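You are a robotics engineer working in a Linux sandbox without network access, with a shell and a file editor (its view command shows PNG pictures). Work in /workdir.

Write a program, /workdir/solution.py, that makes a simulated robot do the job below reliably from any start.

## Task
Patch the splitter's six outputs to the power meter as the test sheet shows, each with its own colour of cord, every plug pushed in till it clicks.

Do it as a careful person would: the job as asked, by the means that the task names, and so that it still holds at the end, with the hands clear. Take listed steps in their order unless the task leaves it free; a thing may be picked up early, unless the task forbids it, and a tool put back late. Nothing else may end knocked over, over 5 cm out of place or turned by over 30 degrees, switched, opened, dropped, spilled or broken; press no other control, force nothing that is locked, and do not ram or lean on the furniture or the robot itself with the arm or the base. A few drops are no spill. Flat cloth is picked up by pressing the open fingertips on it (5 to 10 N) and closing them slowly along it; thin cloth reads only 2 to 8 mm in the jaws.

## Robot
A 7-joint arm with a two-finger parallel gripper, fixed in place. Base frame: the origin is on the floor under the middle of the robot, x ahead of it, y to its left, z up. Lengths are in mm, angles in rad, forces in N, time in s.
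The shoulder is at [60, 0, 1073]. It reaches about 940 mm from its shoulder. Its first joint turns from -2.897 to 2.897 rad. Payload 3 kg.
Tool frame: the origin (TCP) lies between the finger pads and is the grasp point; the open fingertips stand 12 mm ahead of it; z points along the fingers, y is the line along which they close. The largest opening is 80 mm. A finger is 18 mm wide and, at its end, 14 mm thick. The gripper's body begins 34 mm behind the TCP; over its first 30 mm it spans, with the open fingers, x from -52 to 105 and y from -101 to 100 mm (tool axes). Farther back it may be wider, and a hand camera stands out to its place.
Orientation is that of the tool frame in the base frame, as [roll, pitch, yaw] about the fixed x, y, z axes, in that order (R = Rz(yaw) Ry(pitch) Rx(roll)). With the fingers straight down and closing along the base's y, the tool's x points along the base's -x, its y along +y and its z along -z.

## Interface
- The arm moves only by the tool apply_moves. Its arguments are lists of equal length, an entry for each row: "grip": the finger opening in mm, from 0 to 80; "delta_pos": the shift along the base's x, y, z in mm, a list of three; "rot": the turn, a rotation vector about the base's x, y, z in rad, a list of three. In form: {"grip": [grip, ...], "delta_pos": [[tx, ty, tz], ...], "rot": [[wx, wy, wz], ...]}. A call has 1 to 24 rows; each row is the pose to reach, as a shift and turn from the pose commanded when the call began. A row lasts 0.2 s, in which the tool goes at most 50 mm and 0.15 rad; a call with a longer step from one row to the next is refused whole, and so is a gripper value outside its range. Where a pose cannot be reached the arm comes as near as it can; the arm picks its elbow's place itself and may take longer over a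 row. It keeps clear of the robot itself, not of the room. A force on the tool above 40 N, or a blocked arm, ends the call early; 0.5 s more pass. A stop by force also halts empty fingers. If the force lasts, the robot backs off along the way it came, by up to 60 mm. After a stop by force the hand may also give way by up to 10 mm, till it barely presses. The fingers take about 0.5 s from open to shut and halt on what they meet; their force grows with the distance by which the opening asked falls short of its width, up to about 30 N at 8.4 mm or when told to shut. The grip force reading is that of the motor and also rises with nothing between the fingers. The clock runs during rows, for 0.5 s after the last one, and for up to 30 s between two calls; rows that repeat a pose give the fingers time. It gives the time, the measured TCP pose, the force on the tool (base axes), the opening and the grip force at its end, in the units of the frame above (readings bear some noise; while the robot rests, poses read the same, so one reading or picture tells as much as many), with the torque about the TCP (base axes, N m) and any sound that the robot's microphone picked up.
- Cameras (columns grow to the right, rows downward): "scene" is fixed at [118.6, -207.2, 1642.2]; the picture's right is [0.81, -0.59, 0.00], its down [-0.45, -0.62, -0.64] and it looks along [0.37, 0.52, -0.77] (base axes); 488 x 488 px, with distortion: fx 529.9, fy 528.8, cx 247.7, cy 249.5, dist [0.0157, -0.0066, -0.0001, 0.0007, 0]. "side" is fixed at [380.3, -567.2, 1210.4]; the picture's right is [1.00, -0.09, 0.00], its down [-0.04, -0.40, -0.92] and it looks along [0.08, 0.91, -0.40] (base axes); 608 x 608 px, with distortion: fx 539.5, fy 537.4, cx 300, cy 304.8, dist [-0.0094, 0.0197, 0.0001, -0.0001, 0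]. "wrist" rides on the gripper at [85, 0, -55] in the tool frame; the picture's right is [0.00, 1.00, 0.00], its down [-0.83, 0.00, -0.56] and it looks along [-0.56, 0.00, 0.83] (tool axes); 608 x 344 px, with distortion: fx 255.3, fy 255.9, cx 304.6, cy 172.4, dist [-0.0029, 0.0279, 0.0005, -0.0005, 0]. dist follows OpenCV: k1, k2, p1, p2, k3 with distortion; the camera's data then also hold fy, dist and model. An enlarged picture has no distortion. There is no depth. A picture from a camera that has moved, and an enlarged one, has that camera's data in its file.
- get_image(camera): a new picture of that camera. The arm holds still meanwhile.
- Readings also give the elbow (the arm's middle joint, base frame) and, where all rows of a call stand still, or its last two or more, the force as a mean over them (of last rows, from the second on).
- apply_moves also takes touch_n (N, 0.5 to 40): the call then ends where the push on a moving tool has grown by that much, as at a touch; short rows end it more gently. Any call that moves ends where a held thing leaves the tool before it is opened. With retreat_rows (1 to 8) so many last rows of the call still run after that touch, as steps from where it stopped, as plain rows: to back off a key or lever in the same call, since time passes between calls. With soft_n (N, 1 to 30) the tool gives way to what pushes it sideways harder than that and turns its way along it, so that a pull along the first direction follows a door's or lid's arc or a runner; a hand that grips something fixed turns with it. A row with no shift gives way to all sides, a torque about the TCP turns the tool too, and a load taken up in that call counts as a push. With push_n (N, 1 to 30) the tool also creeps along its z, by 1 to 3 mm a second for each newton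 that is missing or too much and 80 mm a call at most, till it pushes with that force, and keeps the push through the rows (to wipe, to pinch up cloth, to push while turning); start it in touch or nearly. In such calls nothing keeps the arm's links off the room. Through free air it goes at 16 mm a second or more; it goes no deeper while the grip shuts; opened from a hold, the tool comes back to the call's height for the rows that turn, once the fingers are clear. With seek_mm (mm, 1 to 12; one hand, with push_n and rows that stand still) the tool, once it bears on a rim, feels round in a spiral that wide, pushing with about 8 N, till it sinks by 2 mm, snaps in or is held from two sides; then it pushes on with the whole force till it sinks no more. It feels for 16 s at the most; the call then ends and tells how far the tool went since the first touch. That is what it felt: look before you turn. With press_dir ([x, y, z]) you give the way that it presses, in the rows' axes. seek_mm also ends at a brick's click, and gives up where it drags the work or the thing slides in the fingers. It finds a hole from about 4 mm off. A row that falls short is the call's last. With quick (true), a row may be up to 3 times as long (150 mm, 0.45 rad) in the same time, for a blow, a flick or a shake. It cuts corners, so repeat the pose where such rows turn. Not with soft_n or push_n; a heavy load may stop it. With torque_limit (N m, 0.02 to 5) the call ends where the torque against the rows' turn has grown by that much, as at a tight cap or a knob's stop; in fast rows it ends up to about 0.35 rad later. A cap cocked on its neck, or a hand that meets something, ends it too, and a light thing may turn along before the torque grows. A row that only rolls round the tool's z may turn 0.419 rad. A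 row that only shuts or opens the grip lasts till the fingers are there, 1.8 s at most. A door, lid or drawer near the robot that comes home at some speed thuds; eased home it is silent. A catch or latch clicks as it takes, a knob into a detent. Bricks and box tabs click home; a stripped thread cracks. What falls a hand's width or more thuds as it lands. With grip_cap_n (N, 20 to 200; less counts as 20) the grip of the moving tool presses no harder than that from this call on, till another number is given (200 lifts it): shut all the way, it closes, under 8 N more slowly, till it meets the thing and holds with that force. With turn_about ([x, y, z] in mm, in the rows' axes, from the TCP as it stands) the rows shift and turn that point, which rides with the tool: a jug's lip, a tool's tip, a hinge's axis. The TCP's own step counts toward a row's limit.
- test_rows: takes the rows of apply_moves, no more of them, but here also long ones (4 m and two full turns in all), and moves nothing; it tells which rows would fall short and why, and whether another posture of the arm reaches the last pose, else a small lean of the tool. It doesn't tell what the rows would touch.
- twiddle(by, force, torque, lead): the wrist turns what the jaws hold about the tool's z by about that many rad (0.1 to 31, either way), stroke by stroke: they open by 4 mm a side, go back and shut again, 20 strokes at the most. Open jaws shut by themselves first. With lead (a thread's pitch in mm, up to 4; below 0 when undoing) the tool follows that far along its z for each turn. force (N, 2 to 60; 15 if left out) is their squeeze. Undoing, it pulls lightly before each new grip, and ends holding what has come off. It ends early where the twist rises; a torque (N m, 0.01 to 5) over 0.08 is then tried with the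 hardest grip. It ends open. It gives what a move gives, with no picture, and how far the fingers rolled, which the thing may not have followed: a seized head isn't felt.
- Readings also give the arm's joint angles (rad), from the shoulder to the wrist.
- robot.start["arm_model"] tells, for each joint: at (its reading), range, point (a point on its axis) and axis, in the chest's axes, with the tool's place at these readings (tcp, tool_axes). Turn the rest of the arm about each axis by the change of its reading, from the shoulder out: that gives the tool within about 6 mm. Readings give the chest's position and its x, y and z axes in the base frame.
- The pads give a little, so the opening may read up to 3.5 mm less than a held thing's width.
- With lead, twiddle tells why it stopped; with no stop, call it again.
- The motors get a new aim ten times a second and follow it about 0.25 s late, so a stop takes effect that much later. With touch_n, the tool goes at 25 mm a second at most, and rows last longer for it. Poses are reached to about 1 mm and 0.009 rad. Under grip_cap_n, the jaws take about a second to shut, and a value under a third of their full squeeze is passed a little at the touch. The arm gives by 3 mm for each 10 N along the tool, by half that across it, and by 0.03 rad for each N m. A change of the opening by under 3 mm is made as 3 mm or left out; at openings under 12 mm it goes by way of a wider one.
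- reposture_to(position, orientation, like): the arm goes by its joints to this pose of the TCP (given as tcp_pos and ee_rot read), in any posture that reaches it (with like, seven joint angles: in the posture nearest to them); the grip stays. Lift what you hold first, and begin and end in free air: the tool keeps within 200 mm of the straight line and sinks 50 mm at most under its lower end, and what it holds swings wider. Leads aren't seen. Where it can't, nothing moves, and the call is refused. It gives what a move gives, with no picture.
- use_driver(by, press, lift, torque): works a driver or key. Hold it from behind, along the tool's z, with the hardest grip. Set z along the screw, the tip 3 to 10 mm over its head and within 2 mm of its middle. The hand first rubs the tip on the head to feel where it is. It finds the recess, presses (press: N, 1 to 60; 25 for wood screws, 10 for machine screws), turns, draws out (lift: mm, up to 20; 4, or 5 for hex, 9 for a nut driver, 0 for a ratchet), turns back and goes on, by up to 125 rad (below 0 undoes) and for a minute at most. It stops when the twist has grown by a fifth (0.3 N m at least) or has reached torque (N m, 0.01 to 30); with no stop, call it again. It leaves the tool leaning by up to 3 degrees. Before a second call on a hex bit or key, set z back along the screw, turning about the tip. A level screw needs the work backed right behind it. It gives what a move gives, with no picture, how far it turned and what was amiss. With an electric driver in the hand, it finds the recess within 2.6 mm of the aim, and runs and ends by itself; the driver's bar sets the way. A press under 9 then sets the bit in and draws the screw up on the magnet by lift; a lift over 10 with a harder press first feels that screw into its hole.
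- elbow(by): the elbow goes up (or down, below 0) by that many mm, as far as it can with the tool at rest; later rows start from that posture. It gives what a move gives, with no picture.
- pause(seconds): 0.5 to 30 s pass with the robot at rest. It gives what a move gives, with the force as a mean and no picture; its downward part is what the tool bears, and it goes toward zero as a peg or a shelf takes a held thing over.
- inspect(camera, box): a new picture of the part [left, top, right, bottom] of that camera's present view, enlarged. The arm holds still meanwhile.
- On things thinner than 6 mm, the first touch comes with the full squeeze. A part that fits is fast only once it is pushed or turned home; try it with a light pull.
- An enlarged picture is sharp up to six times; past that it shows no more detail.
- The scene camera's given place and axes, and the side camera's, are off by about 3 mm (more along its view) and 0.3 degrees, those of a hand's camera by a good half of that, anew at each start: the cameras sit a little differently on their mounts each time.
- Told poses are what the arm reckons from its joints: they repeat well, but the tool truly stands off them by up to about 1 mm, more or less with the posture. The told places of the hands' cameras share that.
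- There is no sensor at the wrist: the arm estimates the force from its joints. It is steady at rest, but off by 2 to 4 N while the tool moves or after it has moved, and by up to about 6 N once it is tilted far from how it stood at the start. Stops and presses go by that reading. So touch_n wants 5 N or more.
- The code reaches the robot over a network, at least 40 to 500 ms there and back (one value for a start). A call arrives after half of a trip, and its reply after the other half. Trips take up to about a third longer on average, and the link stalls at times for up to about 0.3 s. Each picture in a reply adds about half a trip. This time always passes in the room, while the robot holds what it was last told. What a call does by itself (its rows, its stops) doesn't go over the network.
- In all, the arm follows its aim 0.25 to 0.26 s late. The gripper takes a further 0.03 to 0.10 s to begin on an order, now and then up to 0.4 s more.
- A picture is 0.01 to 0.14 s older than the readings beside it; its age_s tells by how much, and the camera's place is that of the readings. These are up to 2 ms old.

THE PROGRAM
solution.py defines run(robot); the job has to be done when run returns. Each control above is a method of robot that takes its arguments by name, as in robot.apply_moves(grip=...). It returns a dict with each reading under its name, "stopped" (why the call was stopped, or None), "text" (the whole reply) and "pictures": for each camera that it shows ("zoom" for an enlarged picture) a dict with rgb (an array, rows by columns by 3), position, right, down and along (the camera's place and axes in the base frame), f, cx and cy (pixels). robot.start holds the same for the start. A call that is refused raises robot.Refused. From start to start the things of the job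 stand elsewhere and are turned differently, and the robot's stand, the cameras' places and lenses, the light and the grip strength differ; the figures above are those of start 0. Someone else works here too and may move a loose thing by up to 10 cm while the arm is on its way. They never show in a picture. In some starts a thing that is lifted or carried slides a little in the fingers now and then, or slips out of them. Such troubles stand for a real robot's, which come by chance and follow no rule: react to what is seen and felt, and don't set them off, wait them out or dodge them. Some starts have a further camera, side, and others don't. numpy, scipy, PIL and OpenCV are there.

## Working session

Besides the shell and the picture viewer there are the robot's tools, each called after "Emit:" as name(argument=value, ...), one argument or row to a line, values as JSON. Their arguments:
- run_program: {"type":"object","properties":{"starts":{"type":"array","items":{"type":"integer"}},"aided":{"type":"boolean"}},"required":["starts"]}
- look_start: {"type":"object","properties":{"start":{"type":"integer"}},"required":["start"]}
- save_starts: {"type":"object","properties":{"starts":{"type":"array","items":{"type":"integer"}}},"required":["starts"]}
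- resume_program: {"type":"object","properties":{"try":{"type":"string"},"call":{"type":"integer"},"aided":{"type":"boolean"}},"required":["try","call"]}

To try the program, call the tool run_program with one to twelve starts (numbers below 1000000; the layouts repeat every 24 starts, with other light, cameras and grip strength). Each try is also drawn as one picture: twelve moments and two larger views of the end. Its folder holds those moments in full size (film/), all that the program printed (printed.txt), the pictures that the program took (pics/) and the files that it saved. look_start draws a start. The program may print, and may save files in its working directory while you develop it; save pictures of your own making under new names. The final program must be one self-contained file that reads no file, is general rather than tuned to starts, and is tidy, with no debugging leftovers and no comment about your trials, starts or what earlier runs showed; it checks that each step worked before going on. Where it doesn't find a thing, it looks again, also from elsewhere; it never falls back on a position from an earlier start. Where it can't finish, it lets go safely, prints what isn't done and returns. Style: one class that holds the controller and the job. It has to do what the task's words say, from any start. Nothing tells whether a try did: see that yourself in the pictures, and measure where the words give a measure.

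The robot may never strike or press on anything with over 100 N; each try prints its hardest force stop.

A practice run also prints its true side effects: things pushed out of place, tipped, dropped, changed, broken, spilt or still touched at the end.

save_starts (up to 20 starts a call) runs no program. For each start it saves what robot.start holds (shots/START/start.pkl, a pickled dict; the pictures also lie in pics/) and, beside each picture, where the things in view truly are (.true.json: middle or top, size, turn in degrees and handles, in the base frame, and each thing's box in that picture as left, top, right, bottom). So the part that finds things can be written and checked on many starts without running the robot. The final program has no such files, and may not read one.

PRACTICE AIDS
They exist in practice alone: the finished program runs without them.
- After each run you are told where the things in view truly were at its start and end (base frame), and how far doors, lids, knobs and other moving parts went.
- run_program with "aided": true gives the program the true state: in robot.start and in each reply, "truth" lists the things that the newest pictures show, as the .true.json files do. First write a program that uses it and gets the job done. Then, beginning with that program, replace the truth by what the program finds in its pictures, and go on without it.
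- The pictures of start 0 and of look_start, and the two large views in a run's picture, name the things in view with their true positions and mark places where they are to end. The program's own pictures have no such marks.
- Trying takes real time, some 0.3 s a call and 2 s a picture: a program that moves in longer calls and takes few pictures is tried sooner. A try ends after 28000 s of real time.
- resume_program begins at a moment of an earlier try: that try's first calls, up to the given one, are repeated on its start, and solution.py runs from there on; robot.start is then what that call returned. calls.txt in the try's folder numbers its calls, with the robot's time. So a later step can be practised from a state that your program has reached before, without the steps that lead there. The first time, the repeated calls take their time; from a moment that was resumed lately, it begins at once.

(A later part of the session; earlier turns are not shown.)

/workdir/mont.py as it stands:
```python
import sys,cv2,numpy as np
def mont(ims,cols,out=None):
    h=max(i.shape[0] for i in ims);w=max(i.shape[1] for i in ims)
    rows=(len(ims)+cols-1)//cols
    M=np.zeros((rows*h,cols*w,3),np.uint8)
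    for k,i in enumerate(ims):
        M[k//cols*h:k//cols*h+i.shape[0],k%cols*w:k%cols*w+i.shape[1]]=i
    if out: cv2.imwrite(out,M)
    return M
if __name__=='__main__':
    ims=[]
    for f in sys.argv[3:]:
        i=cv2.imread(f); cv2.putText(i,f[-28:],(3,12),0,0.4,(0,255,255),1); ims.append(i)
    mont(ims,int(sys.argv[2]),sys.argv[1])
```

Emit:
run_program(
  starts=[264,265,266,267,268,269,270,271,272,273,274,275],
)

```text
start 264: the program ran to its end; ended at 1445 s after 668 calls; force stops 0; side effects: none; picture: runs/085_start264/film.png
truly, at the start (base frame, mm): blue patch cord middle [435.0, 427.0, 742.0]; blue plug middle [436.0, 725.0, 744.0], turned 0.0 degrees; blue plug middle [437.0, 129.0, 744.0], turned -180.0 degrees; orange patch cord middle [374.0, 309.0, 742.0]; orange plug middle [352.0, 603.0, 744.0], turned 2.0 degrees; orange plug middle [388.0, 18.0, 744.0], turned -173.0 degrees; green patch cord middle [562.0, 391.0, 742.0]; green plug middle [592.0, 687.0, 744.0], turned -6.0 degrees; green plug middle [533.0, 94.0, 744.0], turned 174.0 degrees; brown patch cord middle [445.0, 264.0, 743.0]; brown plug middle [331.0, 525.0, 746.0], turned 45.0 degrees; brown plug middle [477.0, -28.0, 744.0], turned -176.0 degrees; red patch cord middle [586.0, 235.0, 742.0]; red plug middle [592.0, 533.0, 744.0], turned -1.0 degrees; red plug middle [581.0, -64.0, 744.0], turned 179.0 degrees; yellow patch cord middle [346.0, 433.0, 742.0]
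truly, at the end (base frame, mm): blue patch cord middle [482.0, 467.0, 757.0]; blue plug middle [631.0, 626.0, 782.0], turned -92.0 degrees; blue plug middle [590.0, 269.0, 783.0], turned -103.0 degrees; orange patch cord middle [473.0, 479.0, 754.0]; orange plug middle [630.0, 588.0, 782.0], turned -93.0 degrees; orange plug middle [607.0, 342.0, 782.0], turned -103.0 degrees; green patch cord middle [487.0, 415.0, 754.0]; green plug middle [628.0, 550.0, 782.0], turned -94.0 degrees; green plug middle [573.0, 195.0, 782.0], turned -104.0 degrees; brown patch cord middle [484.0, 365.0, 756.0]; brown plug middle [626.0, 512.0, 782.0], turned -92.0 degrees; brown plug middle [598.0, 305.0, 782.0], turned -103.0 degrees; red patch cord middle [476.0, 310.0, 756.0]; red plug middle [625.0, 474.0, 782.0], turned -93.0 degrees; red plug middle [564.0, 157.0, 782.0], turned -103.0 degrees; yellow patch cord middle [480.0, 402.0, 755.0]
sheet: 1 blue C, 2 orange A, 3 green E, 4 brown B, 5 red F, 6 yellow D
the red plug at output 5 clicked in
the brown plug at output 4 clicked in
the orange plug at output 2 clicked in
the yellow plug at channel D clicked in
the orange plug at channel A clicked in
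the green plug at output 3 clicked in
the green plug at channel E clicked in
the blue plug at output 1 clicked in
the red plug at channel F clicked in
the brown plug at channel B was pressed home
the yellow plug at output 6 clicked in
the blue plug at channel C was pressed home
all twelve plugs are seated

start 265: the program ran to its end; ended at 796 s after 431 calls; force stops 0; side effects: none; picture: runs/085_start265/film.png
truly, at the start (base frame, mm): blue patch cord middle [486.0, 446.0, 742.0]; blue plug middle [472.0, 744.0, 744.0], turned 3.0 degrees; blue plug middle [504.0, 149.0, 744.0], turned -177.0 degrees; orange patch cord middle [358.0, 189.0, 742.0]; orange plug middle [350.0, 488.0, 744.0], turned 1.0 degrees; orange plug middle [362.0, -109.0, 744.0], turned -179.0 degrees; green patch cord middle [452.0, 317.0, 742.0]; green plug middle [488.0, 612.0, 745.0], turned -12.0 degrees; green plug middle [405.0, 24.0, 744.0], turned 172.0 degrees; brown patch cord middle [443.0, 275.0, 742.0]; brown plug middle [393.0, 565.0, 744.0], turned 10.0 degrees; brown plug middle [496.0, -17.0, 744.0], turned -169.0 degrees; red patch cord middle [494.0, 382.0, 742.0]; red plug middle [539.0, 675.0, 744.0], turned -8.0 degrees; red plug middle [454.0, 89.0, 745.0], turned 172.0 degrees; yellow patch cord middle [310.0, 280.0, 742.0]
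truly, at the end (base frame, mm): blue patch cord middle [419.0, 390.0, 754.0]; blue plug middle [534.0, 560.0, 782.0], turned -90.0 degrees; blue plug middle [536.0, 187.0, 782.0], turned -86.0 degrees; orange patch cord middle [400.0, 351.0, 756.0]; orange plug middle [534.0, 522.0, 782.0], turned -90.0 degrees; orange plug middle [530.0, 262.0, 783.0], turned -86.0 degrees; green patch cord middle [418.0, 309.0, 754.0]; green plug middle [534.0, 484.0, 782.0], turned -90.0 degrees; green plug middle [540.0, 111.0, 782.0], turned -86.0 degrees; brown patch cord middle [396.0, 303.0, 755.0]; brown plug middle [534.0, 446.0, 782.0], turned -90.0 degrees; brown plug middle [533.0, 224.0, 782.0], turned -85.0 degrees; red patch cord middle [442.0, 281.0, 754.0]; red plug middle [534.0, 408.0, 782.0], turned -90.0 degrees; red plug middle [544.0, 73.0, 782.0], turned -87.0 degrees; yellow patch cord middle [389.0, 251.0, 756.0]
sheet: 1 blue C, 2 orange A, 3 green E, 4 brown B, 5 red F, 6 yellow D
the blue plug at channel C clicked in
the red plug at output 5 clicked in
the orange plug at output 2 clicked in
the red plug at channel F clicked in
the brown plug at output 4 clicked in
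the green plug at output 3 clicked in
the green plug at channel E clicked in
the brown plug at channel B clicked in
the orange plug at channel A clicked in
the yellow plug at output 6 clicked in
the blue plug at output 1 clicked in
the yellow plug at channel D clicked in
all twelve plugs are seated

start 266: the program ran to its end; ended at 2109 s after 1044 calls; force stops 0; side effects: none; picture: runs/085_start266/film.png
truly, at the start (base frame, mm): blue patch cord middle [622.0, 192.0, 742.0]; blue plug middle [666.0, 487.0, 744.0], turned -8.0 degrees; blue plug middle [579.0, -104.0, 744.0], turned 172.0 degrees; orange patch cord middle [442.0, 110.0, 742.0]; orange plug middle [443.0, 408.0, 744.0], turned 0.0 degrees; orange plug middle [442.0, -188.0, 744.0], turned 180.0 degrees; green patch cord middle [630.0, 170.0, 742.0]; green plug middle [619.0, 465.0, 744.0], turned 1.0 degrees; green plug middle [635.0, -126.0, 744.0], turned -178.0 degrees; brown patch cord middle [539.0, 182.0, 742.0]; brown plug middle [561.0, 479.0, 744.0], turned -4.0 degrees; brown plug middle [517.0, -115.0, 744.0], turned 176.0 degrees; red patch cord middle [696.0, 57.0, 742.0]; red plug middle [660.0, 353.0, 744.0], turned 6.0 degrees; red plug middle [735.0, -239.0, 744.0], turned -173.0 degrees; yellow patch cord middle [470.0, 72.0, 742.0]
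truly, at the end (base frame, mm): blue patch cord middle [570.0, 126.0, 753.0]; blue plug middle [672.0, 343.0, 782.0], turned -84.0 degrees; blue plug middle [695.0, -56.0, 782.0], turned -84.0 degrees; orange patch cord middle [543.0, 182.0, 756.0]; orange plug middle [675.0, 305.0, 782.0], turned -85.0 degrees; orange plug middle [686.0, 20.0, 782.0], turned -84.0 degrees; green patch cord middle [579.0, 51.0, 755.0]; green plug middle [679.0, 268.0, 782.0], turned 95.0 degrees; green plug middle [704.0, -131.0, 782.0], turned -84.0 degrees; brown patch cord middle [470.0, 223.0, 749.0]; brown plug middle [682.0, 230.0, 782.0], turned -85.0 degrees; brown plug middle [515.0, 98.0, 748.0], turned -162.0 degrees; red patch cord middle [586.0, 35.0, 754.0]; red plug middle [686.0, 191.0, 782.0], turned -83.0 degrees; red plug middle [709.0, -169.0, 782.0], turned -85.0 degrees; yellow patch cord middle [566.0, 78.0, 760.0]
sheet: 1 blue C, 2 orange A, 3 green E, 4 brown B, 5 red F, 6 yellow D
the green plug at channel E clicked in
the red plug at output 5 clicked in
the green plug at output 3 was pressed home
the blue plug at channel C clicked in
the red plug at channel F clicked in
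the blue plug at output 1 clicked in
the orange plug at channel A clicked in
the yellow plug at output 6 clicked in
the yellow plug at channel D clicked in
the brown plug at output 4 clicked in
the orange plug at output 2 clicked in
the yellow plug at output 6 was pressed home
not done: the brown plug at channel B

start 267: the program ran to its end; ended at 779 s after 406 calls; force stops 0; side effects: none; picture: runs/085_start267/film.png
truly, at the start (base frame, mm): blue patch cord middle [513.0, 310.0, 742.0]; blue plug middle [568.0, 603.0, 744.0], turned -11.0 degrees; blue plug middle [458.0, 17.0, 745.0], turned 169.0 degrees; orange patch cord middle [405.0, 152.0, 742.0]; orange plug middle [398.0, 450.0, 744.0], turned 1.0 degrees; orange plug middle [413.0, -146.0, 744.0], turned -179.0 degrees; green patch cord middle [580.0, 354.0, 742.0]; green plug middle [624.0, 649.0, 744.0], turned -9.0 degrees; green plug middle [535.0, 59.0, 744.0], turned 171.0 degrees; brown patch cord middle [441.0, 240.0, 742.0]; brown plug middle [442.0, 539.0, 744.0], turned 0.0 degrees; brown plug middle [439.0, -58.0, 744.0], turned 180.0 degrees; red patch cord middle [474.0, 204.0, 742.0]; red plug middle [479.0, 502.0, 744.0], turned -1.0 degrees; red plug middle [470.0, -94.0, 744.0], turned 179.0 degrees; yellow patch cord middle [323.0, 204.0, 742.0]
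truly, at the end (base frame, mm): blue patch cord middle [489.0, 335.0, 753.0]; blue plug middle [599.0, 531.0, 782.0], turned -91.0 degrees; blue plug middle [606.0, 155.0, 782.0], turned -90.0 degrees; orange patch cord middle [479.0, 326.0, 756.0]; orange plug middle [598.0, 493.0, 782.0], turned -91.0 degrees; orange plug middle [607.0, 231.0, 782.0], turned -89.0 degrees; green patch cord middle [486.0, 285.0, 754.0]; green plug middle [599.0, 455.0, 782.0], turned -91.0 degrees; green plug middle [607.0, 79.0, 782.0], turned -90.0 degrees; brown patch cord middle [455.0, 299.0, 755.0]; brown plug middle [598.0, 417.0, 782.0], turned -91.0 degrees; brown plug middle [606.0, 193.0, 782.0], turned -90.0 degrees; red patch cord middle [478.0, 224.0, 755.0]; red plug middle [598.0, 379.0, 782.0], turned -91.0 degrees; red plug middle [607.0, 41.0, 782.0], turned -90.0 degrees; yellow patch cord middle [454.0, 227.0, 756.0]
sheet: 1 blue C, 2 orange A, 3 green E, 4 brown B, 5 red F, 6 yellow D
the green plug at output 3 clicked in
the orange plug at output 2 clicked in
the green plug at channel E clicked in
the red plug at output 5 clicked in
the blue plug at channel C clicked in
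the brown plug at output 4 clicked in
the yellow plug at output 6 clicked in
the blue plug at output 1 clicked in
the orange plug at channel A clicked in
the brown plug at channel B clicked in
the red plug at channel F clicked in
the yellow plug at channel D clicked in
all twelve plugs are seated

start 268: the program ran to its end; ended at 1051 s after 539 calls; force stops 2, the hardest at 40 N; side effects: none; picture: runs/085_start268/film.png
truly, at the start (base frame, mm): blue patch cord middle [430.0, 370.0, 742.0]; blue plug middle [418.0, 668.0, 744.0], turned 2.0 degrees; blue plug middle [442.0, 72.0, 744.0], turned -178.0 degrees; orange patch cord middle [328.0, 275.0, 742.0]; orange plug middle [313.0, 573.0, 744.0], turned 3.0 degrees; orange plug middle [344.0, -23.0, 744.0], turned -177.0 degrees; green patch cord middle [559.0, 355.0, 742.0]; green plug middle [602.0, 650.0, 744.0], turned -8.0 degrees; green plug middle [514.0, 60.0, 744.0], turned 173.0 degrees; brown patch cord middle [401.0, 265.0, 742.0]; brown plug middle [360.0, 560.0, 744.0], turned 8.0 degrees; brown plug middle [441.0, -31.0, 744.0], turned -172.0 degrees; red patch cord middle [518.0, 209.0, 742.0]; red plug middle [480.0, 505.0, 744.0], turned 8.0 degrees; red plug middle [563.0, -86.0, 744.0], turned -172.0 degrees; yellow patch cord middle [352.0, 394.0, 742.0]
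truly, at the end (base frame, mm): blue patch cord middle [441.0, 381.0, 757.0]; blue plug middle [578.0, 546.0, 782.0], turned -92.0 degrees; blue plug middle [559.0, 186.0, 782.0], turned -92.0 degrees; orange patch cord middle [449.0, 436.0, 753.0]; orange plug middle [576.0, 508.0, 781.0], turned -92.0 degrees; orange plug middle [562.0, 261.0, 782.0], turned -91.0 degrees; green patch cord middle [441.0, 295.0, 757.0]; green plug middle [575.0, 470.0, 782.0], turned 88.0 degrees; green plug middle [556.0, 110.0, 782.0], turned -92.0 degrees; brown patch cord middle [423.0, 302.0, 757.0]; brown plug middle [573.0, 432.0, 782.0], turned -92.0 degrees; brown plug middle [561.0, 223.0, 782.0], turned -91.0 degrees; red patch cord middle [433.0, 252.0, 754.0]; red plug middle [572.0, 394.0, 782.0], turned -92.0 degrees; red plug middle [556.0, 72.0, 782.0], turned -92.0 degrees; yellow patch cord middle [418.0, 281.0, 757.0]
sheet: 1 blue C, 2 orange A, 3 green E, 4 brown B, 5 red F, 6 yellow D
the orange plug at output 2 clicked in
the red plug at output 5 clicked in
the red plug at channel F clicked in
the green plug at channel E was pressed home
the orange plug at channel A clicked in
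the green plug at output 3 clicked in
the blue plug at channel C clicked in
the yellow plug at channel D clicked in
the brown plug at output 4 clicked in
the brown plug at channel B clicked in
the blue plug at output 1 clicked in
the yellow plug at output 6 clicked in
all twelve plugs are seated

start 269: the program ran to its end; ended at 1115 s after 569 calls; force stops 0; side effects: none; picture: runs/085_start269/film.png
truly, at the start (base frame, mm): blue patch cord middle [559.0, 362.0, 742.0]; blue plug middle [592.0, 655.0, 744.0], turned 3.0 degrees; blue plug middle [581.0, 71.0, 744.0], turned -160.0 degrees; orange patch cord middle [384.0, 214.0, 742.0]; orange plug middle [361.0, 512.0, 744.0], turned 4.0 degrees; orange plug middle [407.0, -83.0, 744.0], turned -176.0 degrees; green patch cord middle [588.0, 337.0, 742.0]; green plug middle [551.0, 628.0, 744.0], turned 8.0 degrees; green plug middle [601.0, 42.0, 744.0], turned -177.0 degrees; brown patch cord middle [462.0, 305.0, 742.0]; brown plug middle [461.0, 603.0, 744.0], turned 0.0 degrees; brown plug middle [464.0, 7.0, 744.0], turned -180.0 degrees; red patch cord middle [497.0, 227.0, 742.0]; red plug middle [488.0, 524.0, 744.0], turned 2.0 degrees; red plug middle [511.0, -70.0, 744.0], turned -179.0 degrees; yellow patch cord middle [413.0, 297.0, 742.0]
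truly, at the end (base frame, mm): blue patch cord middle [501.0, 325.0, 754.0]; blue plug middle [594.0, 523.0, 782.0], turned -82.0 degrees; blue plug middle [634.0, 147.0, 782.0], turned -87.0 degrees; orange patch cord middle [488.0, 298.0, 757.0]; orange plug middle [599.0, 485.0, 782.0], turned -81.0 degrees; orange plug middle [629.0, 222.0, 783.0], turned -85.0 degrees; green patch cord middle [505.0, 248.0, 754.0]; green plug middle [605.0, 448.0, 782.0], turned -82.0 degrees; green plug middle [640.0, 71.0, 782.0], turned -86.0 degrees; brown patch cord middle [481.0, 296.0, 755.0]; brown plug middle [611.0, 410.0, 782.0], turned -82.0 degrees; brown plug middle [633.0, 185.0, 782.0], turned -86.0 degrees; red patch cord middle [502.0, 218.0, 754.0]; red plug middle [617.0, 372.0, 782.0], turned 98.0 degrees; red plug middle [642.0, 33.0, 782.0], turned 94.0 degrees; yellow patch cord middle [483.0, 229.0, 756.0]
sheet: 1 blue C, 2 orange A, 3 green E, 4 brown B, 5 red F, 6 yellow D
the blue plug at channel C was pressed home
the green plug at channel E clicked in
the red plug at channel F clicked in
the red plug at output 5 clicked in
the brown plug at channel B clicked in
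the orange plug at output 2 clicked in
the yellow plug at channel D clicked in
the brown plug at output 4 clicked in
the green plug at output 3 clicked in
the yellow plug at output 6 clicked in
the orange plug at channel A was pressed home
the blue plug at output 1 clicked in
all twelve plugs are seated

start 270: the program ran to its end; ended at 688 s after 382 calls; force stops 0; side effects: none; picture: runs/085_start270/film.png
truly, at the start (base frame, mm): blue patch cord middle [579.0, -79.0, 742.0]; blue plug middle [788.0, 129.0, 745.0], turned -45.0 degrees; blue plug middle [368.0, -286.0, 744.0], turned 127.0 degrees; orange patch cord middle [417.0, -76.0, 742.0]; orange plug middle [639.0, 124.0, 744.0], turned -48.0 degrees; orange plug middle [196.0, -276.0, 744.0], turned 132.0 degrees; green patch cord middle [693.0, -93.0, 742.0]; green plug middle [907.0, 114.0, 744.0], turned -46.0 degrees; green plug middle [478.0, -300.0, 744.0], turned 134.0 degrees; brown patch cord middle [465.0, -122.0, 743.0]; brown plug middle [673.0, 90.0, 744.0], turned -42.0 degrees; brown plug middle [285.0, -356.0, 744.0], turned 139.0 degrees; red patch cord middle [520.0, -136.0, 742.0]; red plug middle [761.0, 38.0, 744.0], turned -55.0 degrees; red plug middle [277.0, -307.0, 744.0], turned 128.0 degrees; yellow patch cord middle [634.0, 6.0, 742.0]
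truly, at the end (base frame, mm): blue patch cord middle [574.0, -59.0, 753.0]; blue plug middle [794.0, -27.0, 782.0], turned -133.0 degrees; blue plug middle [543.0, -271.0, 782.0], turned -143.0 degrees; orange patch cord middle [559.0, -81.0, 758.0]; orange plug middle [767.0, -54.0, 782.0], turned -132.0 degrees; orange plug middle [604.0, -226.0, 783.0], turned -143.0 degrees; green patch cord middle [551.0, -92.0, 753.0]; green plug middle [741.0, -82.0, 782.0], turned -133.0 degrees; green plug middle [483.0, -318.0, 782.0], turned -143.0 degrees; brown patch cord middle [519.0, -120.0, 755.0]; brown plug middle [716.0, -110.0, 782.0], turned -133.0 degrees; brown plug middle [573.0, -248.0, 782.0], turned -143.0 degrees; red patch cord middle [498.0, -126.0, 753.0]; red plug middle [690.0, -138.0, 782.0], turned -133.0 degrees; red plug middle [452.0, -339.0, 782.0], turned -143.0 degrees; yellow patch cord middle [570.0, -101.0, 759.0]
sheet: 1 blue C, 2 orange A, 3 green E, 4 brown B, 5 red F, 6 yellow D
the green plug at channel E clicked in
the green plug at output 3 clicked in
the yellow plug at channel D clicked in
the red plug at output 5 clicked in
the brown plug at output 4 clicked in
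the blue plug at channel C clicked in
the orange plug at output 2 clicked in
the blue plug at output 1 clicked in
the red plug at channel F clicked in
the brown plug at channel B clicked in
the yellow plug at output 6 clicked in
the orange plug at channel A clicked in
all twelve plugs are seated

start 271: the program ran to its end; ended at 824 s after 452 calls; force stops 0; side effects: none; picture: runs/085_start271/film.png
truly, at the start (base frame, mm): blue patch cord middle [650.0, 341.0, 742.0]; blue plug middle [655.0, 638.0, 744.0], turned 0.0 degrees; blue plug middle [651.0, 44.0, 744.0], turned 175.0 degrees; orange patch cord middle [454.0, 66.0, 742.0]; orange plug middle [450.0, 364.0, 744.0], turned 1.0 degrees; orange plug middle [458.0, -232.0, 744.0], turned -179.0 degrees; green patch cord middle [659.0, 268.0, 742.0]; green plug middle [694.0, 563.0, 744.0], turned -7.0 degrees; green plug middle [623.0, -28.0, 744.0], turned 173.0 degrees; brown patch cord middle [547.0, 140.0, 742.0]; brown plug middle [534.0, 437.0, 744.0], turned 2.0 degrees; brown plug middle [560.0, -156.0, 744.0], turned -180.0 degrees; red patch cord middle [574.0, 214.0, 742.0]; red plug middle [575.0, 504.0, 744.0], turned -9.0 degrees; red plug middle [580.0, -80.0, 744.0], turned -179.0 degrees; yellow patch cord middle [581.0, 220.0, 742.0]
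truly, at the end (base frame, mm): blue patch cord middle [562.0, 304.0, 754.0]; blue plug middle [686.0, 462.0, 782.0], turned -92.0 degrees; blue plug middle [675.0, 97.0, 782.0], turned -93.0 degrees; orange patch cord middle [557.0, 250.0, 759.0]; orange plug middle [684.0, 424.0, 782.0], turned -92.0 degrees; orange plug middle [678.0, 173.0, 783.0], turned -93.0 degrees; green patch cord middle [551.0, 204.0, 754.0]; green plug middle [683.0, 386.0, 782.0], turned -92.0 degrees; green plug middle [671.0, 21.0, 782.0], turned -93.0 degrees; brown patch cord middle [539.0, 206.0, 757.0]; brown plug middle [682.0, 348.0, 782.0], turned -91.0 degrees; brown plug middle [676.0, 135.0, 782.0], turned -93.0 degrees; red patch cord middle [545.0, 173.0, 756.0]; red plug middle [681.0, 310.0, 782.0], turned -92.0 degrees; red plug middle [669.0, -17.0, 782.0], turned -93.0 degrees; yellow patch cord middle [537.0, 201.0, 755.0]
sheet: 1 blue C, 2 orange A, 3 green E, 4 brown B, 5 red F, 6 yellow D
the green plug at channel E clicked in
the yellow plug at output 6 clicked in
the green plug at output 3 clicked in
the red plug at channel F clicked in
the blue plug at channel C clicked in
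the orange plug at output 2 clicked in
the brown plug at output 4 clicked in
the red plug at output 5 clicked in
the yellow plug at channel D clicked in
the brown plug at channel B clicked in
the blue plug at output 1 clicked in
the orange plug at channel A clicked in
all twelve plugs are seated

start 272: the program ran to its end; ended at 758 s after 385 calls; force stops 0; side effects: none; picture: runs/085_start272/film.png
truly, at the start (base frame, mm): blue patch cord middle [550.0, 370.0, 742.0]; blue plug middle [586.0, 666.0, 744.0], turned -7.0 degrees; blue plug middle [513.0, 74.0, 744.0], turned 173.0 degrees; orange patch cord middle [417.0, 191.0, 742.0]; orange plug middle [386.0, 485.0, 744.0], turned 5.0 degrees; orange plug middle [442.0, -103.0, 744.0], turned -174.0 degrees; green patch cord middle [593.0, 330.0, 742.0]; green plug middle [617.0, 627.0, 744.0], turned -5.0 degrees; green plug middle [568.0, 33.0, 744.0], turned 175.0 degrees; brown patch cord middle [471.0, 240.0, 743.0]; brown plug middle [475.0, 526.0, 744.0], turned -17.0 degrees; brown plug middle [484.0, -51.0, 744.0], turned -179.0 degrees; red patch cord middle [475.0, 152.0, 742.0]; red plug middle [485.0, 447.0, 744.0], turned -4.0 degrees; red plug middle [471.0, -143.0, 744.0], turned 179.0 degrees; yellow patch cord middle [424.0, 316.0, 742.0]
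truly, at the end (base frame, mm): blue patch cord middle [491.0, 359.0, 754.0]; blue plug middle [608.0, 514.0, 782.0], turned -84.0 degrees; blue plug middle [622.0, 161.0, 782.0], turned -95.0 degrees; orange patch cord middle [497.0, 302.0, 758.0]; orange plug middle [613.0, 476.0, 782.0], turned -84.0 degrees; orange plug middle [629.0, 237.0, 782.0], turned -94.0 degrees; green patch cord middle [504.0, 292.0, 753.0]; green plug middle [616.0, 439.0, 782.0], turned -84.0 degrees; green plug middle [616.0, 86.0, 782.0], turned -95.0 degrees; brown patch cord middle [500.0, 269.0, 758.0]; brown plug middle [620.0, 401.0, 782.0], turned -84.0 degrees; brown plug middle [626.0, 199.0, 782.0], turned -94.0 degrees; red patch cord middle [495.0, 181.0, 755.0]; red plug middle [624.0, 363.0, 782.0], turned -84.0 degrees; red plug middle [612.0, 48.0, 783.0], turned -95.0 degrees; yellow patch cord middle [476.0, 251.0, 756.0]
sheet: 1 blue C, 2 orange A, 3 green E, 4 brown B, 5 red F, 6 yellow D
the red plug at output 5 clicked in
the blue plug at channel C clicked in
the green plug at channel E clicked in
the green plug at output 3 clicked in
the orange plug at output 2 clicked in
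the brown plug at output 4 clicked in
the yellow plug at channel D clicked in
the blue plug at output 1 clicked in
the brown plug at channel B clicked in
the orange plug at channel A clicked in
the yellow plug at output 6 clicked in
the red plug at channel F clicked in
all twelve plugs are seated

start 273: the program ran to its end; ended at 1929 s after 1040 calls; force stops 0; side effects: none; picture: runs/085_start273/film.png
truly, at the start (base frame, mm): blue patch cord middle [385.0, 372.0, 743.0]; blue plug middle [231.0, 625.0, 744.0], turned 34.0 degrees; blue plug middle [540.0, 118.0, 744.0], turned -148.0 degrees; orange patch cord middle [423.0, 386.0, 742.0]; orange plug middle [195.0, 577.0, 744.0], turned 49.0 degrees; orange plug middle [654.0, 199.0, 744.0], turned -130.0 degrees; green patch cord middle [402.0, 566.0, 742.0]; green plug middle [197.0, 783.0, 744.0], turned 43.0 degrees; green plug middle [606.0, 348.0, 744.0], turned -137.0 degrees; brown patch cord middle [334.0, 494.0, 742.0]; brown plug middle [120.0, 701.0, 745.0], turned 45.0 degrees; brown plug middle [549.0, 289.0, 745.0], turned -134.0 degrees; red patch cord middle [484.0, 455.0, 742.0]; red plug middle [278.0, 671.0, 744.0], turned 44.0 degrees; red plug middle [690.0, 239.0, 744.0], turned -136.0 degrees; yellow patch cord middle [262.0, 527.0, 742.0]
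truly, at the end (base frame, mm): blue patch cord middle [133.0, 564.0, 701.0]; blue plug middle [272.0, 730.0, 781.0], turned -44.0 degrees; blue plug middle [63.0, 514.0, 482.0], turned 89.0 degrees; orange patch cord middle [300.0, 503.0, 754.0]; orange plug middle [297.0, 703.0, 781.0], turned -46.0 degrees; orange plug middle [476.0, 519.0, 782.0], turned -48.0 degrees; green patch cord middle [352.0, 488.0, 752.0]; green plug middle [322.0, 676.0, 781.0], turned -49.0 degrees; green plug middle [576.0, 405.0, 782.0], turned -49.0 degrees; brown patch cord middle [300.0, 505.0, 755.0]; brown plug middle [347.0, 647.0, 782.0], turned -49.0 degrees; brown plug middle [501.0, 491.0, 782.0], turned -49.0 degrees; red patch cord middle [388.0, 413.0, 753.0]; red plug middle [375.0, 620.0, 781.0], turned -47.0 degrees; red plug middle [601.0, 376.0, 782.0], turned -49.0 degrees; yellow patch cord middle [354.0, 513.0, 758.0]
sheet: 1 blue C, 2 orange A, 3 green E, 4 brown B, 5 red F, 6 yellow D
the red plug at output 5 clicked in
the blue plug at output 1 was pressed home
the green plug at channel E clicked in
the orange plug at output 2 clicked in
the yellow plug at channel D clicked in
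the brown plug at channel B clicked in
the brown plug at output 4 clicked in
the orange plug at channel A clicked in
the red plug at channel F clicked in
the yellow plug at output 6 clicked in
the green plug at output 3 clicked in
not done: the blue plug at channel C

start 274: the program ran to its end; ended at 836 s after 458 calls; force stops 0; side effects: none; picture: runs/085_start274/film.png
truly, at the start (base frame, mm): blue patch cord middle [481.0, 466.0, 742.0]; blue plug middle [498.0, 758.0, 744.0], turned -1.0 degrees; blue plug middle [455.0, 178.0, 744.0], turned -173.0 degrees; orange patch cord middle [437.0, 241.0, 742.0]; orange plug middle [399.0, 537.0, 744.0], turned 7.0 degrees; orange plug middle [475.0, -55.0, 744.0], turned -173.0 degrees; green patch cord middle [558.0, 307.0, 742.0]; green plug middle [569.0, 605.0, 744.0], turned -2.0 degrees; green plug middle [547.0, 9.0, 744.0], turned 178.0 degrees; brown patch cord middle [539.0, 415.0, 742.0]; brown plug middle [534.0, 714.0, 744.0], turned 2.0 degrees; brown plug middle [541.0, 117.0, 744.0], turned -176.0 degrees; red patch cord middle [487.0, 345.0, 743.0]; red plug middle [491.0, 642.0, 745.0], turned 1.0 degrees; red plug middle [479.0, 49.0, 744.0], turned -174.0 degrees; yellow patch cord middle [358.0, 352.0, 742.0]
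truly, at the end (base frame, mm): blue patch cord middle [494.0, 441.0, 753.0]; blue plug middle [600.0, 627.0, 782.0], turned -92.0 degrees; blue plug middle [605.0, 250.0, 782.0], turned -90.0 degrees; orange patch cord middle [468.0, 419.0, 756.0]; orange plug middle [599.0, 589.0, 782.0], turned -92.0 degrees; orange plug middle [604.0, 325.0, 782.0], turned -89.0 degrees; green patch cord middle [493.0, 340.0, 753.0]; green plug middle [596.0, 552.0, 782.0], turned -93.0 degrees; green plug middle [607.0, 173.0, 782.0], turned -89.0 degrees; brown patch cord middle [492.0, 425.0, 759.0]; brown plug middle [595.0, 514.0, 782.0], turned -93.0 degrees; brown plug middle [604.0, 287.0, 782.0], turned -88.0 degrees; red patch cord middle [488.0, 337.0, 757.0]; red plug middle [594.0, 476.0, 782.0], turned -93.0 degrees; red plug middle [609.0, 135.0, 782.0], turned -89.0 degrees; yellow patch cord middle [452.0, 328.0, 756.0]
sheet: 1 blue C, 2 orange A, 3 green E, 4 brown B, 5 red F, 6 yellow D
the green plug at output 3 was pressed home
the orange plug at output 2 clicked in
the blue plug at channel C clicked in
the brown plug at channel B clicked in
the red plug at output 5 was pressed home
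the brown plug at output 4 clicked in
the green plug at channel E clicked in
the orange plug at channel A clicked in
the red plug at channel F clicked in
the yellow plug at output 6 clicked in
the yellow plug at channel D clicked in
the blue plug at output 1 clicked in
all twelve plugs are seated

start 275: the program ran to its end; ended at 855 s after 424 calls; force stops 1, the hardest at 40 N; side effects: none; picture: runs/085_start275/film.png
truly, at the start (base frame, mm): blue patch cord middle [684.0, -138.0, 742.0]; blue plug middle [894.0, 73.0, 744.0], turned -45.0 degrees; blue plug middle [477.0, -353.0, 744.0], turned 137.0 degrees; orange patch cord middle [527.0, -76.0, 742.0]; orange plug middle [746.0, 120.0, 744.0], turned -44.0 degrees; orange plug middle [322.0, -288.0, 744.0], turned 133.0 degrees; green patch cord middle [696.0, -246.0, 742.0]; green plug middle [917.0, -45.0, 744.0], turned -48.0 degrees; green plug middle [476.0, -446.0, 744.0], turned 132.0 degrees; brown patch cord middle [542.0, -256.0, 742.0]; brown plug middle [726.0, -21.0, 744.0], turned -38.0 degrees; brown plug middle [361.0, -492.0, 744.0], turned 142.0 degrees; red patch cord middle [549.0, -322.0, 742.0]; red plug middle [790.0, -147.0, 744.0], turned -55.0 degrees; red plug middle [304.0, -492.0, 744.0], turned 126.0 degrees; yellow patch cord middle [516.0, -126.0, 742.0]
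truly, at the end (base frame, mm): blue patch cord middle [672.0, -131.0, 753.0]; blue plug middle [883.0, -114.0, 782.0], turned -133.0 degrees; blue plug middle [633.0, -350.0, 781.0], turned -143.0 degrees; orange patch cord middle [664.0, -128.0, 756.0]; orange plug middle [856.0, -141.0, 782.0], turned -133.0 degrees; orange plug middle [692.0, -303.0, 782.0], turned -143.0 degrees; green patch cord middle [633.0, -190.0, 754.0]; green plug middle [830.0, -168.0, 782.0], turned -134.0 degrees; green plug middle [571.0, -395.0, 782.0], turned -143.0 degrees; brown patch cord middle [622.0, -208.0, 754.0]; brown plug middle [805.0, -197.0, 782.0], turned -133.0 degrees; brown plug middle [662.0, -327.0, 783.0], turned -143.0 degrees; red patch cord middle [552.0, -259.0, 756.0]; red plug middle [778.0, -224.0, 782.0], turned -132.0 degrees; red plug middle [542.0, -419.0, 783.0], turned -143.0 degrees; yellow patch cord middle [581.0, -199.0, 756.0]
sheet: 1 blue C, 2 orange A, 3 green E, 4 brown B, 5 red F, 6 yellow D
the green plug at channel E clicked in
the red plug at output 5 clicked in
the brown plug at output 4 clicked in
the blue plug at channel C clicked in
the green plug at output 3 clicked in
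the yellow plug at output 6 clicked in
the orange plug at output 2 clicked in
the brown plug at channel B clicked in
the orange plug at channel A clicked in
the blue plug at output 1 clicked in
the yellow plug at channel D clicked in
the red plug at channel F clicked in
all twelve plugs are seated
```

```bash
cd /workdir; cat rl.py | head -60; cat pl.py; ls runs/085_start273/pics | wc -l
```

```text
"""load a run: Patcher with boxes, table, gains from its log"""
import re,glob,numpy as np,off,cv2
from types import SimpleNamespace as NS
good={'blue': (0, 2), 'orange': (1, 0), 'green': (2, 4), 'brown': (3, 1), 'red': (4, 5),'yellow': (5, 3)}
def nums(s): return [float(x) for x in re.findall(r'-?\d+\.?\d*',s)]
def load(run,start,t=0):
    d=f'runs/{run}_start{start}'; P=off.mk(); P.sheet=good; P.boxes=[]; P.dir=d
    P.times={int(l.split()[0]):float(l.split()[1]) for l in open(d+'/calls.txt') if l[0].isdigit()}
    P.pics=sorted(glob.glob(d+'/pics/*wrist.png'),key=lambda f:int(f.split('/')[-1].split('_')[0]))
    shots=[l.split() for l in open(d+'/calls.txt') if 'get_image' in l]
    P.calls={num(f):int(l[0]) for f,l in zip(P.pics[1:],shots)}
    P.times={num(f):float(l[1]) for f,l in zip(P.pics[1:],shots)}
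    P.gains=off.see(P,P.pics[1]).gains
    for l in open(d+'/log.txt'):
        m=re.match(r'(?:survey )?(\d+) ',l)
        if m and int(m[1])>max(t,100): break
        n=nums(l)
        if l.startswith('box'): P.boxes.append(NS(centre=np.array(n[:3]),heading=np.radians(n[3])))
        if l.startswith('pads'):
            P.mount=np.array(n[3:6])
            for b in P.boxes: b.centre=b.centre+P.attitude(b.heading,P.FACE_LEAN).apply(P.mount)
        if l.startswith('table'): P.table=n[0]; P.note_places()
        if l.startswith('remeasured'):
            b=min(P.boxes,key=lambda b:np.linalg.norm(b.centre-n[:3])); b.centre=np.array(n[:3]); b.heading=np.radians(n[3])
        m=re.match(r'the (\w+) plug at (\w+) . (clicked|was pressed)',l)
        if m and t: P.plugged.add((m[1],int(m[2]=='channel')))
    return P
def num(f): return int(f.split('/')[-1].split('_')[0])
def pic_at(P,t):
    """last wrist picture taken at or before robot time t"""
    return [f for f in P.pics if P.times.get(num(f),0)<=t+0.6][-1]
def plan(P,f,back=150,across=0,size=(1000,560),scale=1.0):
    v=off.see(P,f); h=P.work_heading(); o=P.work_point(back-size[1]/2,across-size[0]/2)+[0,0,2]
    im=P.rectify(v,v.rgb,o,P.right(h)/scale,-P.ahead(h)/scale,(int(size[0]*scale),int(size[1]*scale)))
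    return np.clip(im[...,::-1]*1.1,0,255).astype(np.uint8)
"""pl.py RUN START T...: plan views round the handled plug at these times"""
import sys,re,rl,cv2,numpy as np,off
from mont import mont
ims=[]; run,s=sys.argv[1:3]
for t in sys.argv[3:]:
    P=rl.load(run,s,float(t)); f=rl.pic_at(P,float(t)); v=off.see(P,f)
    c=None
    for l in open(P.dir+'/log.txt'):
        m=re.match(r'(\d+) handle \w+ \d \[\s*(\S+)\s+(\S+?)\s*\]',l)
        if m and int(m[1])<=float(t)+1: c=np.array([float(m[2]),float(m[3]),P.table+3])
    h=P.work_heading(); R,A=P.right(h),P.ahead(h); S=0.95; n=400
    im=P.rectify(v,v.rgb,c-R*n/2/S+A*n*0.55/S,R/S,-A/S,(n,n))
    im=np.ascontiguousarray(np.clip(im[...,::-1]*1.1,0,255).astype(np.uint8)); cv2.putText(im,f'{s}:{t}',(2,14),0,0.5,(0,0,255),1); ims.append(im)
mont(ims,3,'v/a.png')
482
```

View /workdir/runs/085_start273/film.png

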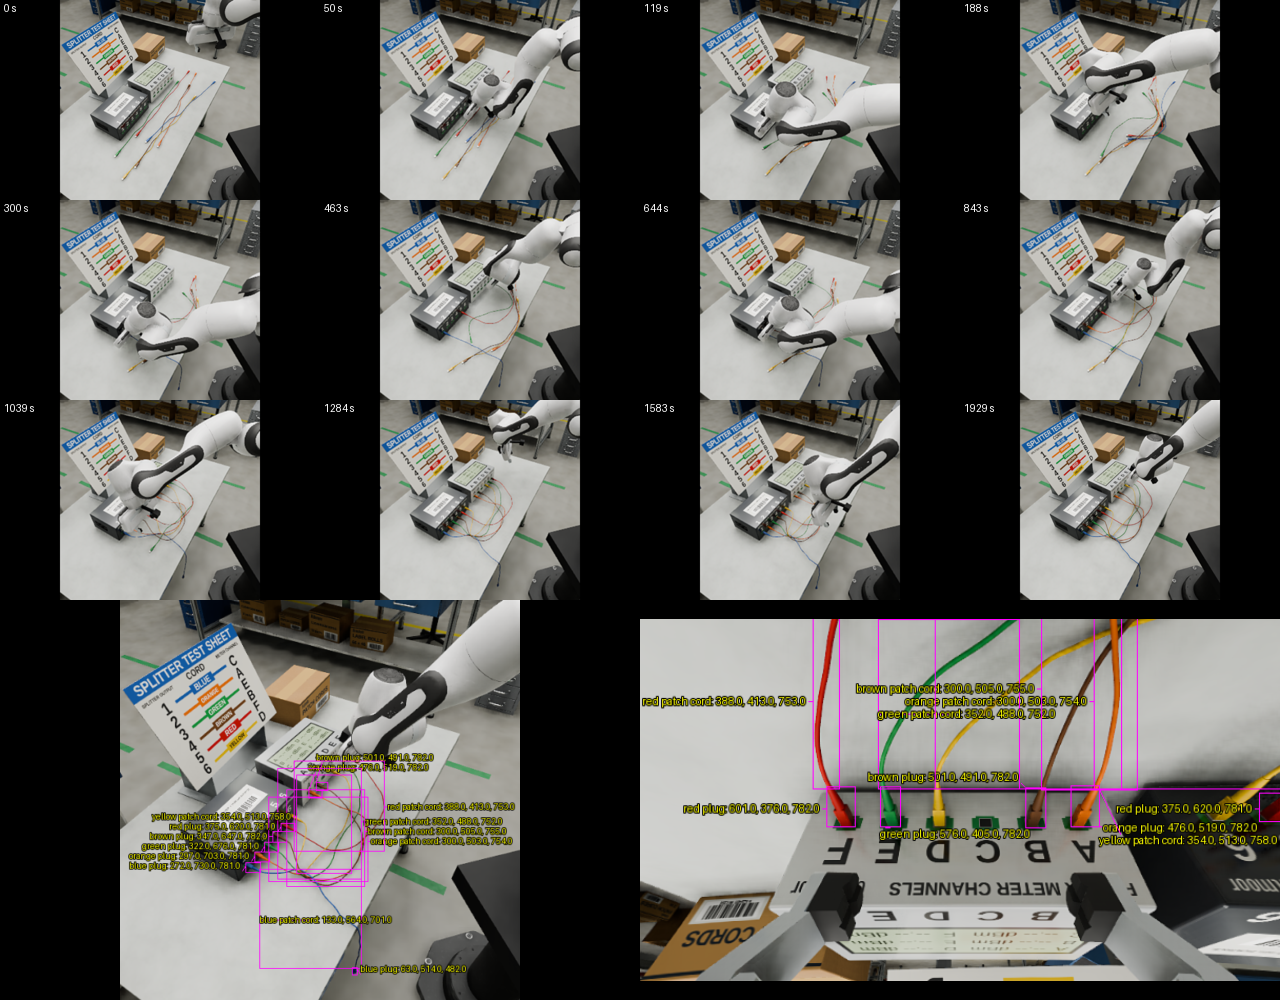

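View /workdir/runs/085_start266/film.png

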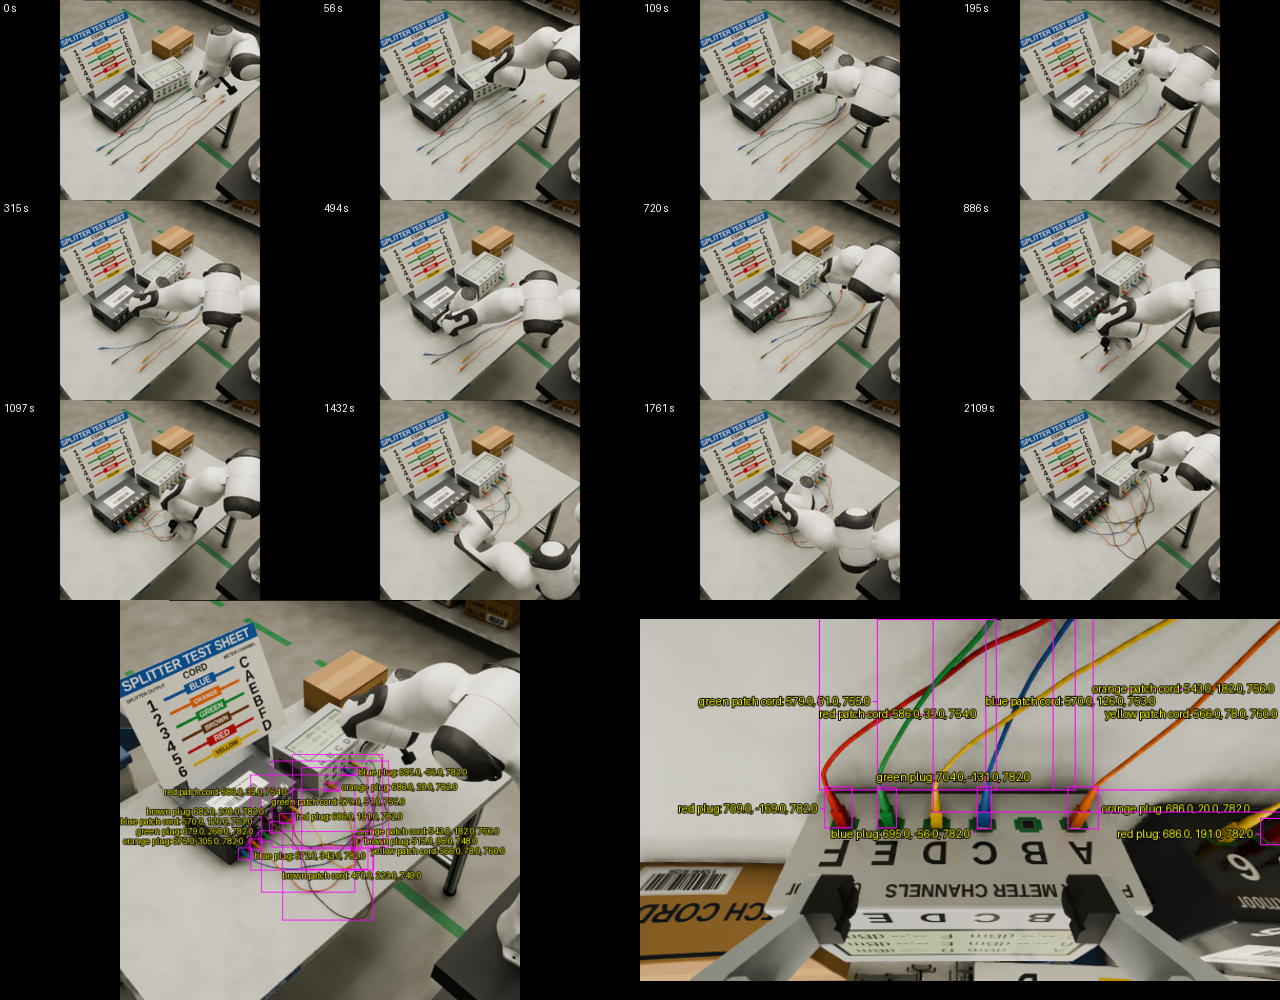

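```bash
cd /workdir; cat off.py; cat mont.py; for s in 273 266; do echo == $s; awk '$2>1150 && $2<1560' runs/085_start$s/calls.txt | awk '{printf "%s:%d:%s ", $1,$2,substr($4,1,3)} END{print ""}' | sed 's/:app//g' | fold -w 250; done
```

```text
"""offline helpers: a Patcher that looks at saved pictures"""
import json,pickle,glob,cv2,numpy as np,time
from types import SimpleNamespace as NS
from scipy.spatial.transform import Rotation
import main
def data(f):
    d=json.load(open(f[:-4]+'.json')); d['rgb']=cv2.imread(f)[...,::-1].copy(); return d
def mk():
    st=pickle.load(open('shots/0/start.pkl','rb')); return main.Patcher(NS(start=st,Refused=Exception))
def see(P,f,grip=80):
    d=data(f)
    if 'dist' in d:
        A=np.array([d['right'],d['down'],d['along']]); T=np.array([[0,1,0],[-.829,0,-.559],[-.559,0,.829]])
        R=Rotation.from_matrix(A.T@T); P.note(dict(tcp_pos=np.array(d['position'])-R.apply(P.CAMERA),ee_rot=R.as_euler('xyz'),force=[0,0,0],grip_width=grip))
    return P.develop(d)
import sys,cv2,numpy as np
def mont(ims,cols,out=None):
    h=max(i.shape[0] for i in ims);w=max(i.shape[1] for i in ims)
    rows=(len(ims)+cols-1)//cols
    M=np.zeros((rows*h,cols*w,3),np.uint8)
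    for k,i in enumerate(ims):
        M[k//cols*h:k//cols*h+i.shape[0],k%cols*w:k%cols*w+i.shape[1]]=i
    if out: cv2.imwrite(out,M)
    return M
if __name__=='__main__':
    ims=[]
    for f in sys.argv[3:]:
        i=cv2.imread(f); cv2.putText(i,f[-28:],(3,12),0,0.4,(0,255,255),1); ims.append(i)
    mont(ims,int(sys.argv[2]),sys.argv[1])
== 273
600:1150 601:1153 602:1154 603:1156 604:1159 605:1163 606:1163:get 607:1165 608:1165:get 609:1168 610:1168:get 611:1170 612:1171:get 613:1174 614:1174:get 615:1177 616:1177:get 617:1183 618:1183:get 619:1185 620:1185:get 621:1187 622:1187:get 623:119
0 624:1191:get 625:1193 626:1194:get 627:1196 628:1196:get 629:1199 630:1199:get 631:1202 632:1202:get 633:1205 634:1205:get 635:1208 636:1208:get 637:1211 638:1211:get 639:1213 640:1213:get 641:1218 642:1222 643:1222:tes 644:1228 645:1229 646:1231 6
47:1233 648:1236 649:1239 650:1242 651:1245 652:1246 653:1247 654:1251 655:1255 656:1255:get 657:1257 658:1257:get 659:1260 660:1260:get 661:1263 662:1263:get 663:1266 664:1266:get 665:1269 666:1269:get 667:1274 668:1274:get 669:1276 670:1276:get 671
:1278 672:1278:get 673:1281 674:1281:get 675:1284 676:1284:get 677:1286 678:1286:get 679:1290 680:1290:get 681:1292 682:1292:get 683:1295 684:1295:get 685:1298 686:1298:get 687:1301 688:1301:get 689:1303 690:1303:get 691:1306 692:1307:get 693:1310 69
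4:1310:tes 695:1315 696:1317 697:1319 698:1320 699:1321 700:1323 701:1325 702:1325:get 703:1329 704:1329:tes 705:1334 706:1335 707:1337 708:1339 709:1340 710:1342 711:1344 712:1344:get 713:1347 714:1347:get 715:1349 716:1349:get 717:1352 718:1352:get
 719:1355 720:1355:get 721:1358 722:1358:get 723:1362 724:1363:get 725:1365 726:1365:get 727:1367 728:1367:get 729:1370 730:1370:get 731:1373 732:1373:get 733:1375 734:1376:get 735:1379 736:1379:get 737:1381 738:1381:get 739:1384 740:1384:get 741:138
7 742:1387:get 743:1389 744:1389:get 745:1392 746:1392:get 747:1397 748:1400 749:1400:tes 750:1405 751:1406 752:1407 753:1410 754:1412 755:1414 756:1419 757:1424 758:1426 759:1428 760:1429 761:1432 762:1435 763:1436:get 764:1438 765:1438:get 766:1441
 767:1441:get 768:1444 769:1444:get 770:1448 771:1452 772:1452:tes 773:1454 774:1455 775:1457 776:1459 777:1461 778:1464 779:1467 780:1469 781:1472 782:1475 783:1476 784:1478 785:1479 786:1480 787:1481 788:1481 789:1483 790:1487:rep 791:1489 792:1490
:get 793:1492 794:1492:get 795:1494 796:1494:get 797:1497 798:1497:get 799:1500 800:1500:get 801:1503 802:1503:get 803:1508 804:1508:get 805:1511 806:1511:get 807:1513 808:1513:get 809:1516 810:1516:get 811:1519 812:1519:get 813:1521 814:1522:get 815
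:1524 816:1524:get 817:1526 818:1527:get 819:1529 820:1529:get 821:1532 822:1532:get 823:1534 824:1534:get 825:1537 826:1537:get 827:1542 828:1546 829:1546:tes 830:1551 831:1552 832:1555 833:1557 834:1559 
== 266
566:1153 567:1153:get 568:1159 569:1159:get 570:1161 571:1162:get 572:1164 573:1165:get 574:1168 575:1168:get 576:1172 577:1172:get 578:1175 579:1175:get 580:1178 581:1179:get 582:1183 583:1183:get 584:1186 585:1186:get 586:1190 587:1190:get 588:1193
 589:1194:get 590:1196 591:1197:get 592:1202 593:1202:tes 594:1208 595:1209 596:1212 597:1213 598:1217 599:1217:get 600:1221 601:1221:get 602:1224 603:1224:get 604:1228 605:1228:get 606:1231 607:1231:get 608:1234 609:1234:get 610:1238 611:1238:get 61
2:1241 613:1241:get 614:1245 615:1245:get 616:1248 617:1249:get 618:1253 619:1253:get 620:1259 621:1260:tes 622:1265 623:1266 624:1269 625:1270 626:1273 627:1275 628:1277 629:1280 630:1282 631:1283 632:1287 633:1288:get 634:1293 635:1294:tes 636:1299
 637:1300 638:1303 639:1305 640:1306 641:1308 642:1312 643:1312:get 644:1315 645:1316:get 646:1321 647:1321:tes 648:1326 649:1328 650:1330 651:1332 652:1333 653:1335 654:1339 655:1339:get 656:1343 657:1343:get 658:1346 659:1346:get 660:1349 661:1350:
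get 662:1354 663:1354:get 664:1358 665:1358:get 666:1365 667:1365:get 668:1367 669:1367:get 670:1370 671:1371:get 672:1374 673:1374:get 674:1377 675:1378:get 676:1381 677:1381:get 678:1384 679:1384:get 680:1388 681:1388:get 682:1391 683:1391:get 684:
1395 685:1395:get 686:1398 687:1399:get 688:1401 689:1402:get 690:1408 691:1408:tes 692:1414 693:1415 694:1418 695:1420 696:1423 697:1426 698:1427 699:1429 700:1432 701:1433 702:1435 703:1440 704:1440:get 705:1444 706:1444:get 707:1448 708:1448:get 7
09:1451 710:1452:get 711:1454 712:1455:get 713:1458 714:1458:get 715:1463 716:1464:tes 717:1469 718:1470 719:1473 720:1474 721:1476 722:1478 723:1482 724:1483:get 725:1486 726:1486:get 727:1491 728:1491:tes 729:1497 730:1498 731:1501 732:1502 733:150
5 734:1508 735:1510 736:1513 737:1515 738:1517 739:1519 740:1523 741:1523:get 742:1526 743:1526:get 744:1529 745:1529:get 746:1533 747:1533:get 748:1536 749:1537:get 750:1541 751:1541:get 752:1546 753:1547:get 754:1549 755:1549:get 756:1553 757:1553:
get 758:1556 759:1557:get 
```

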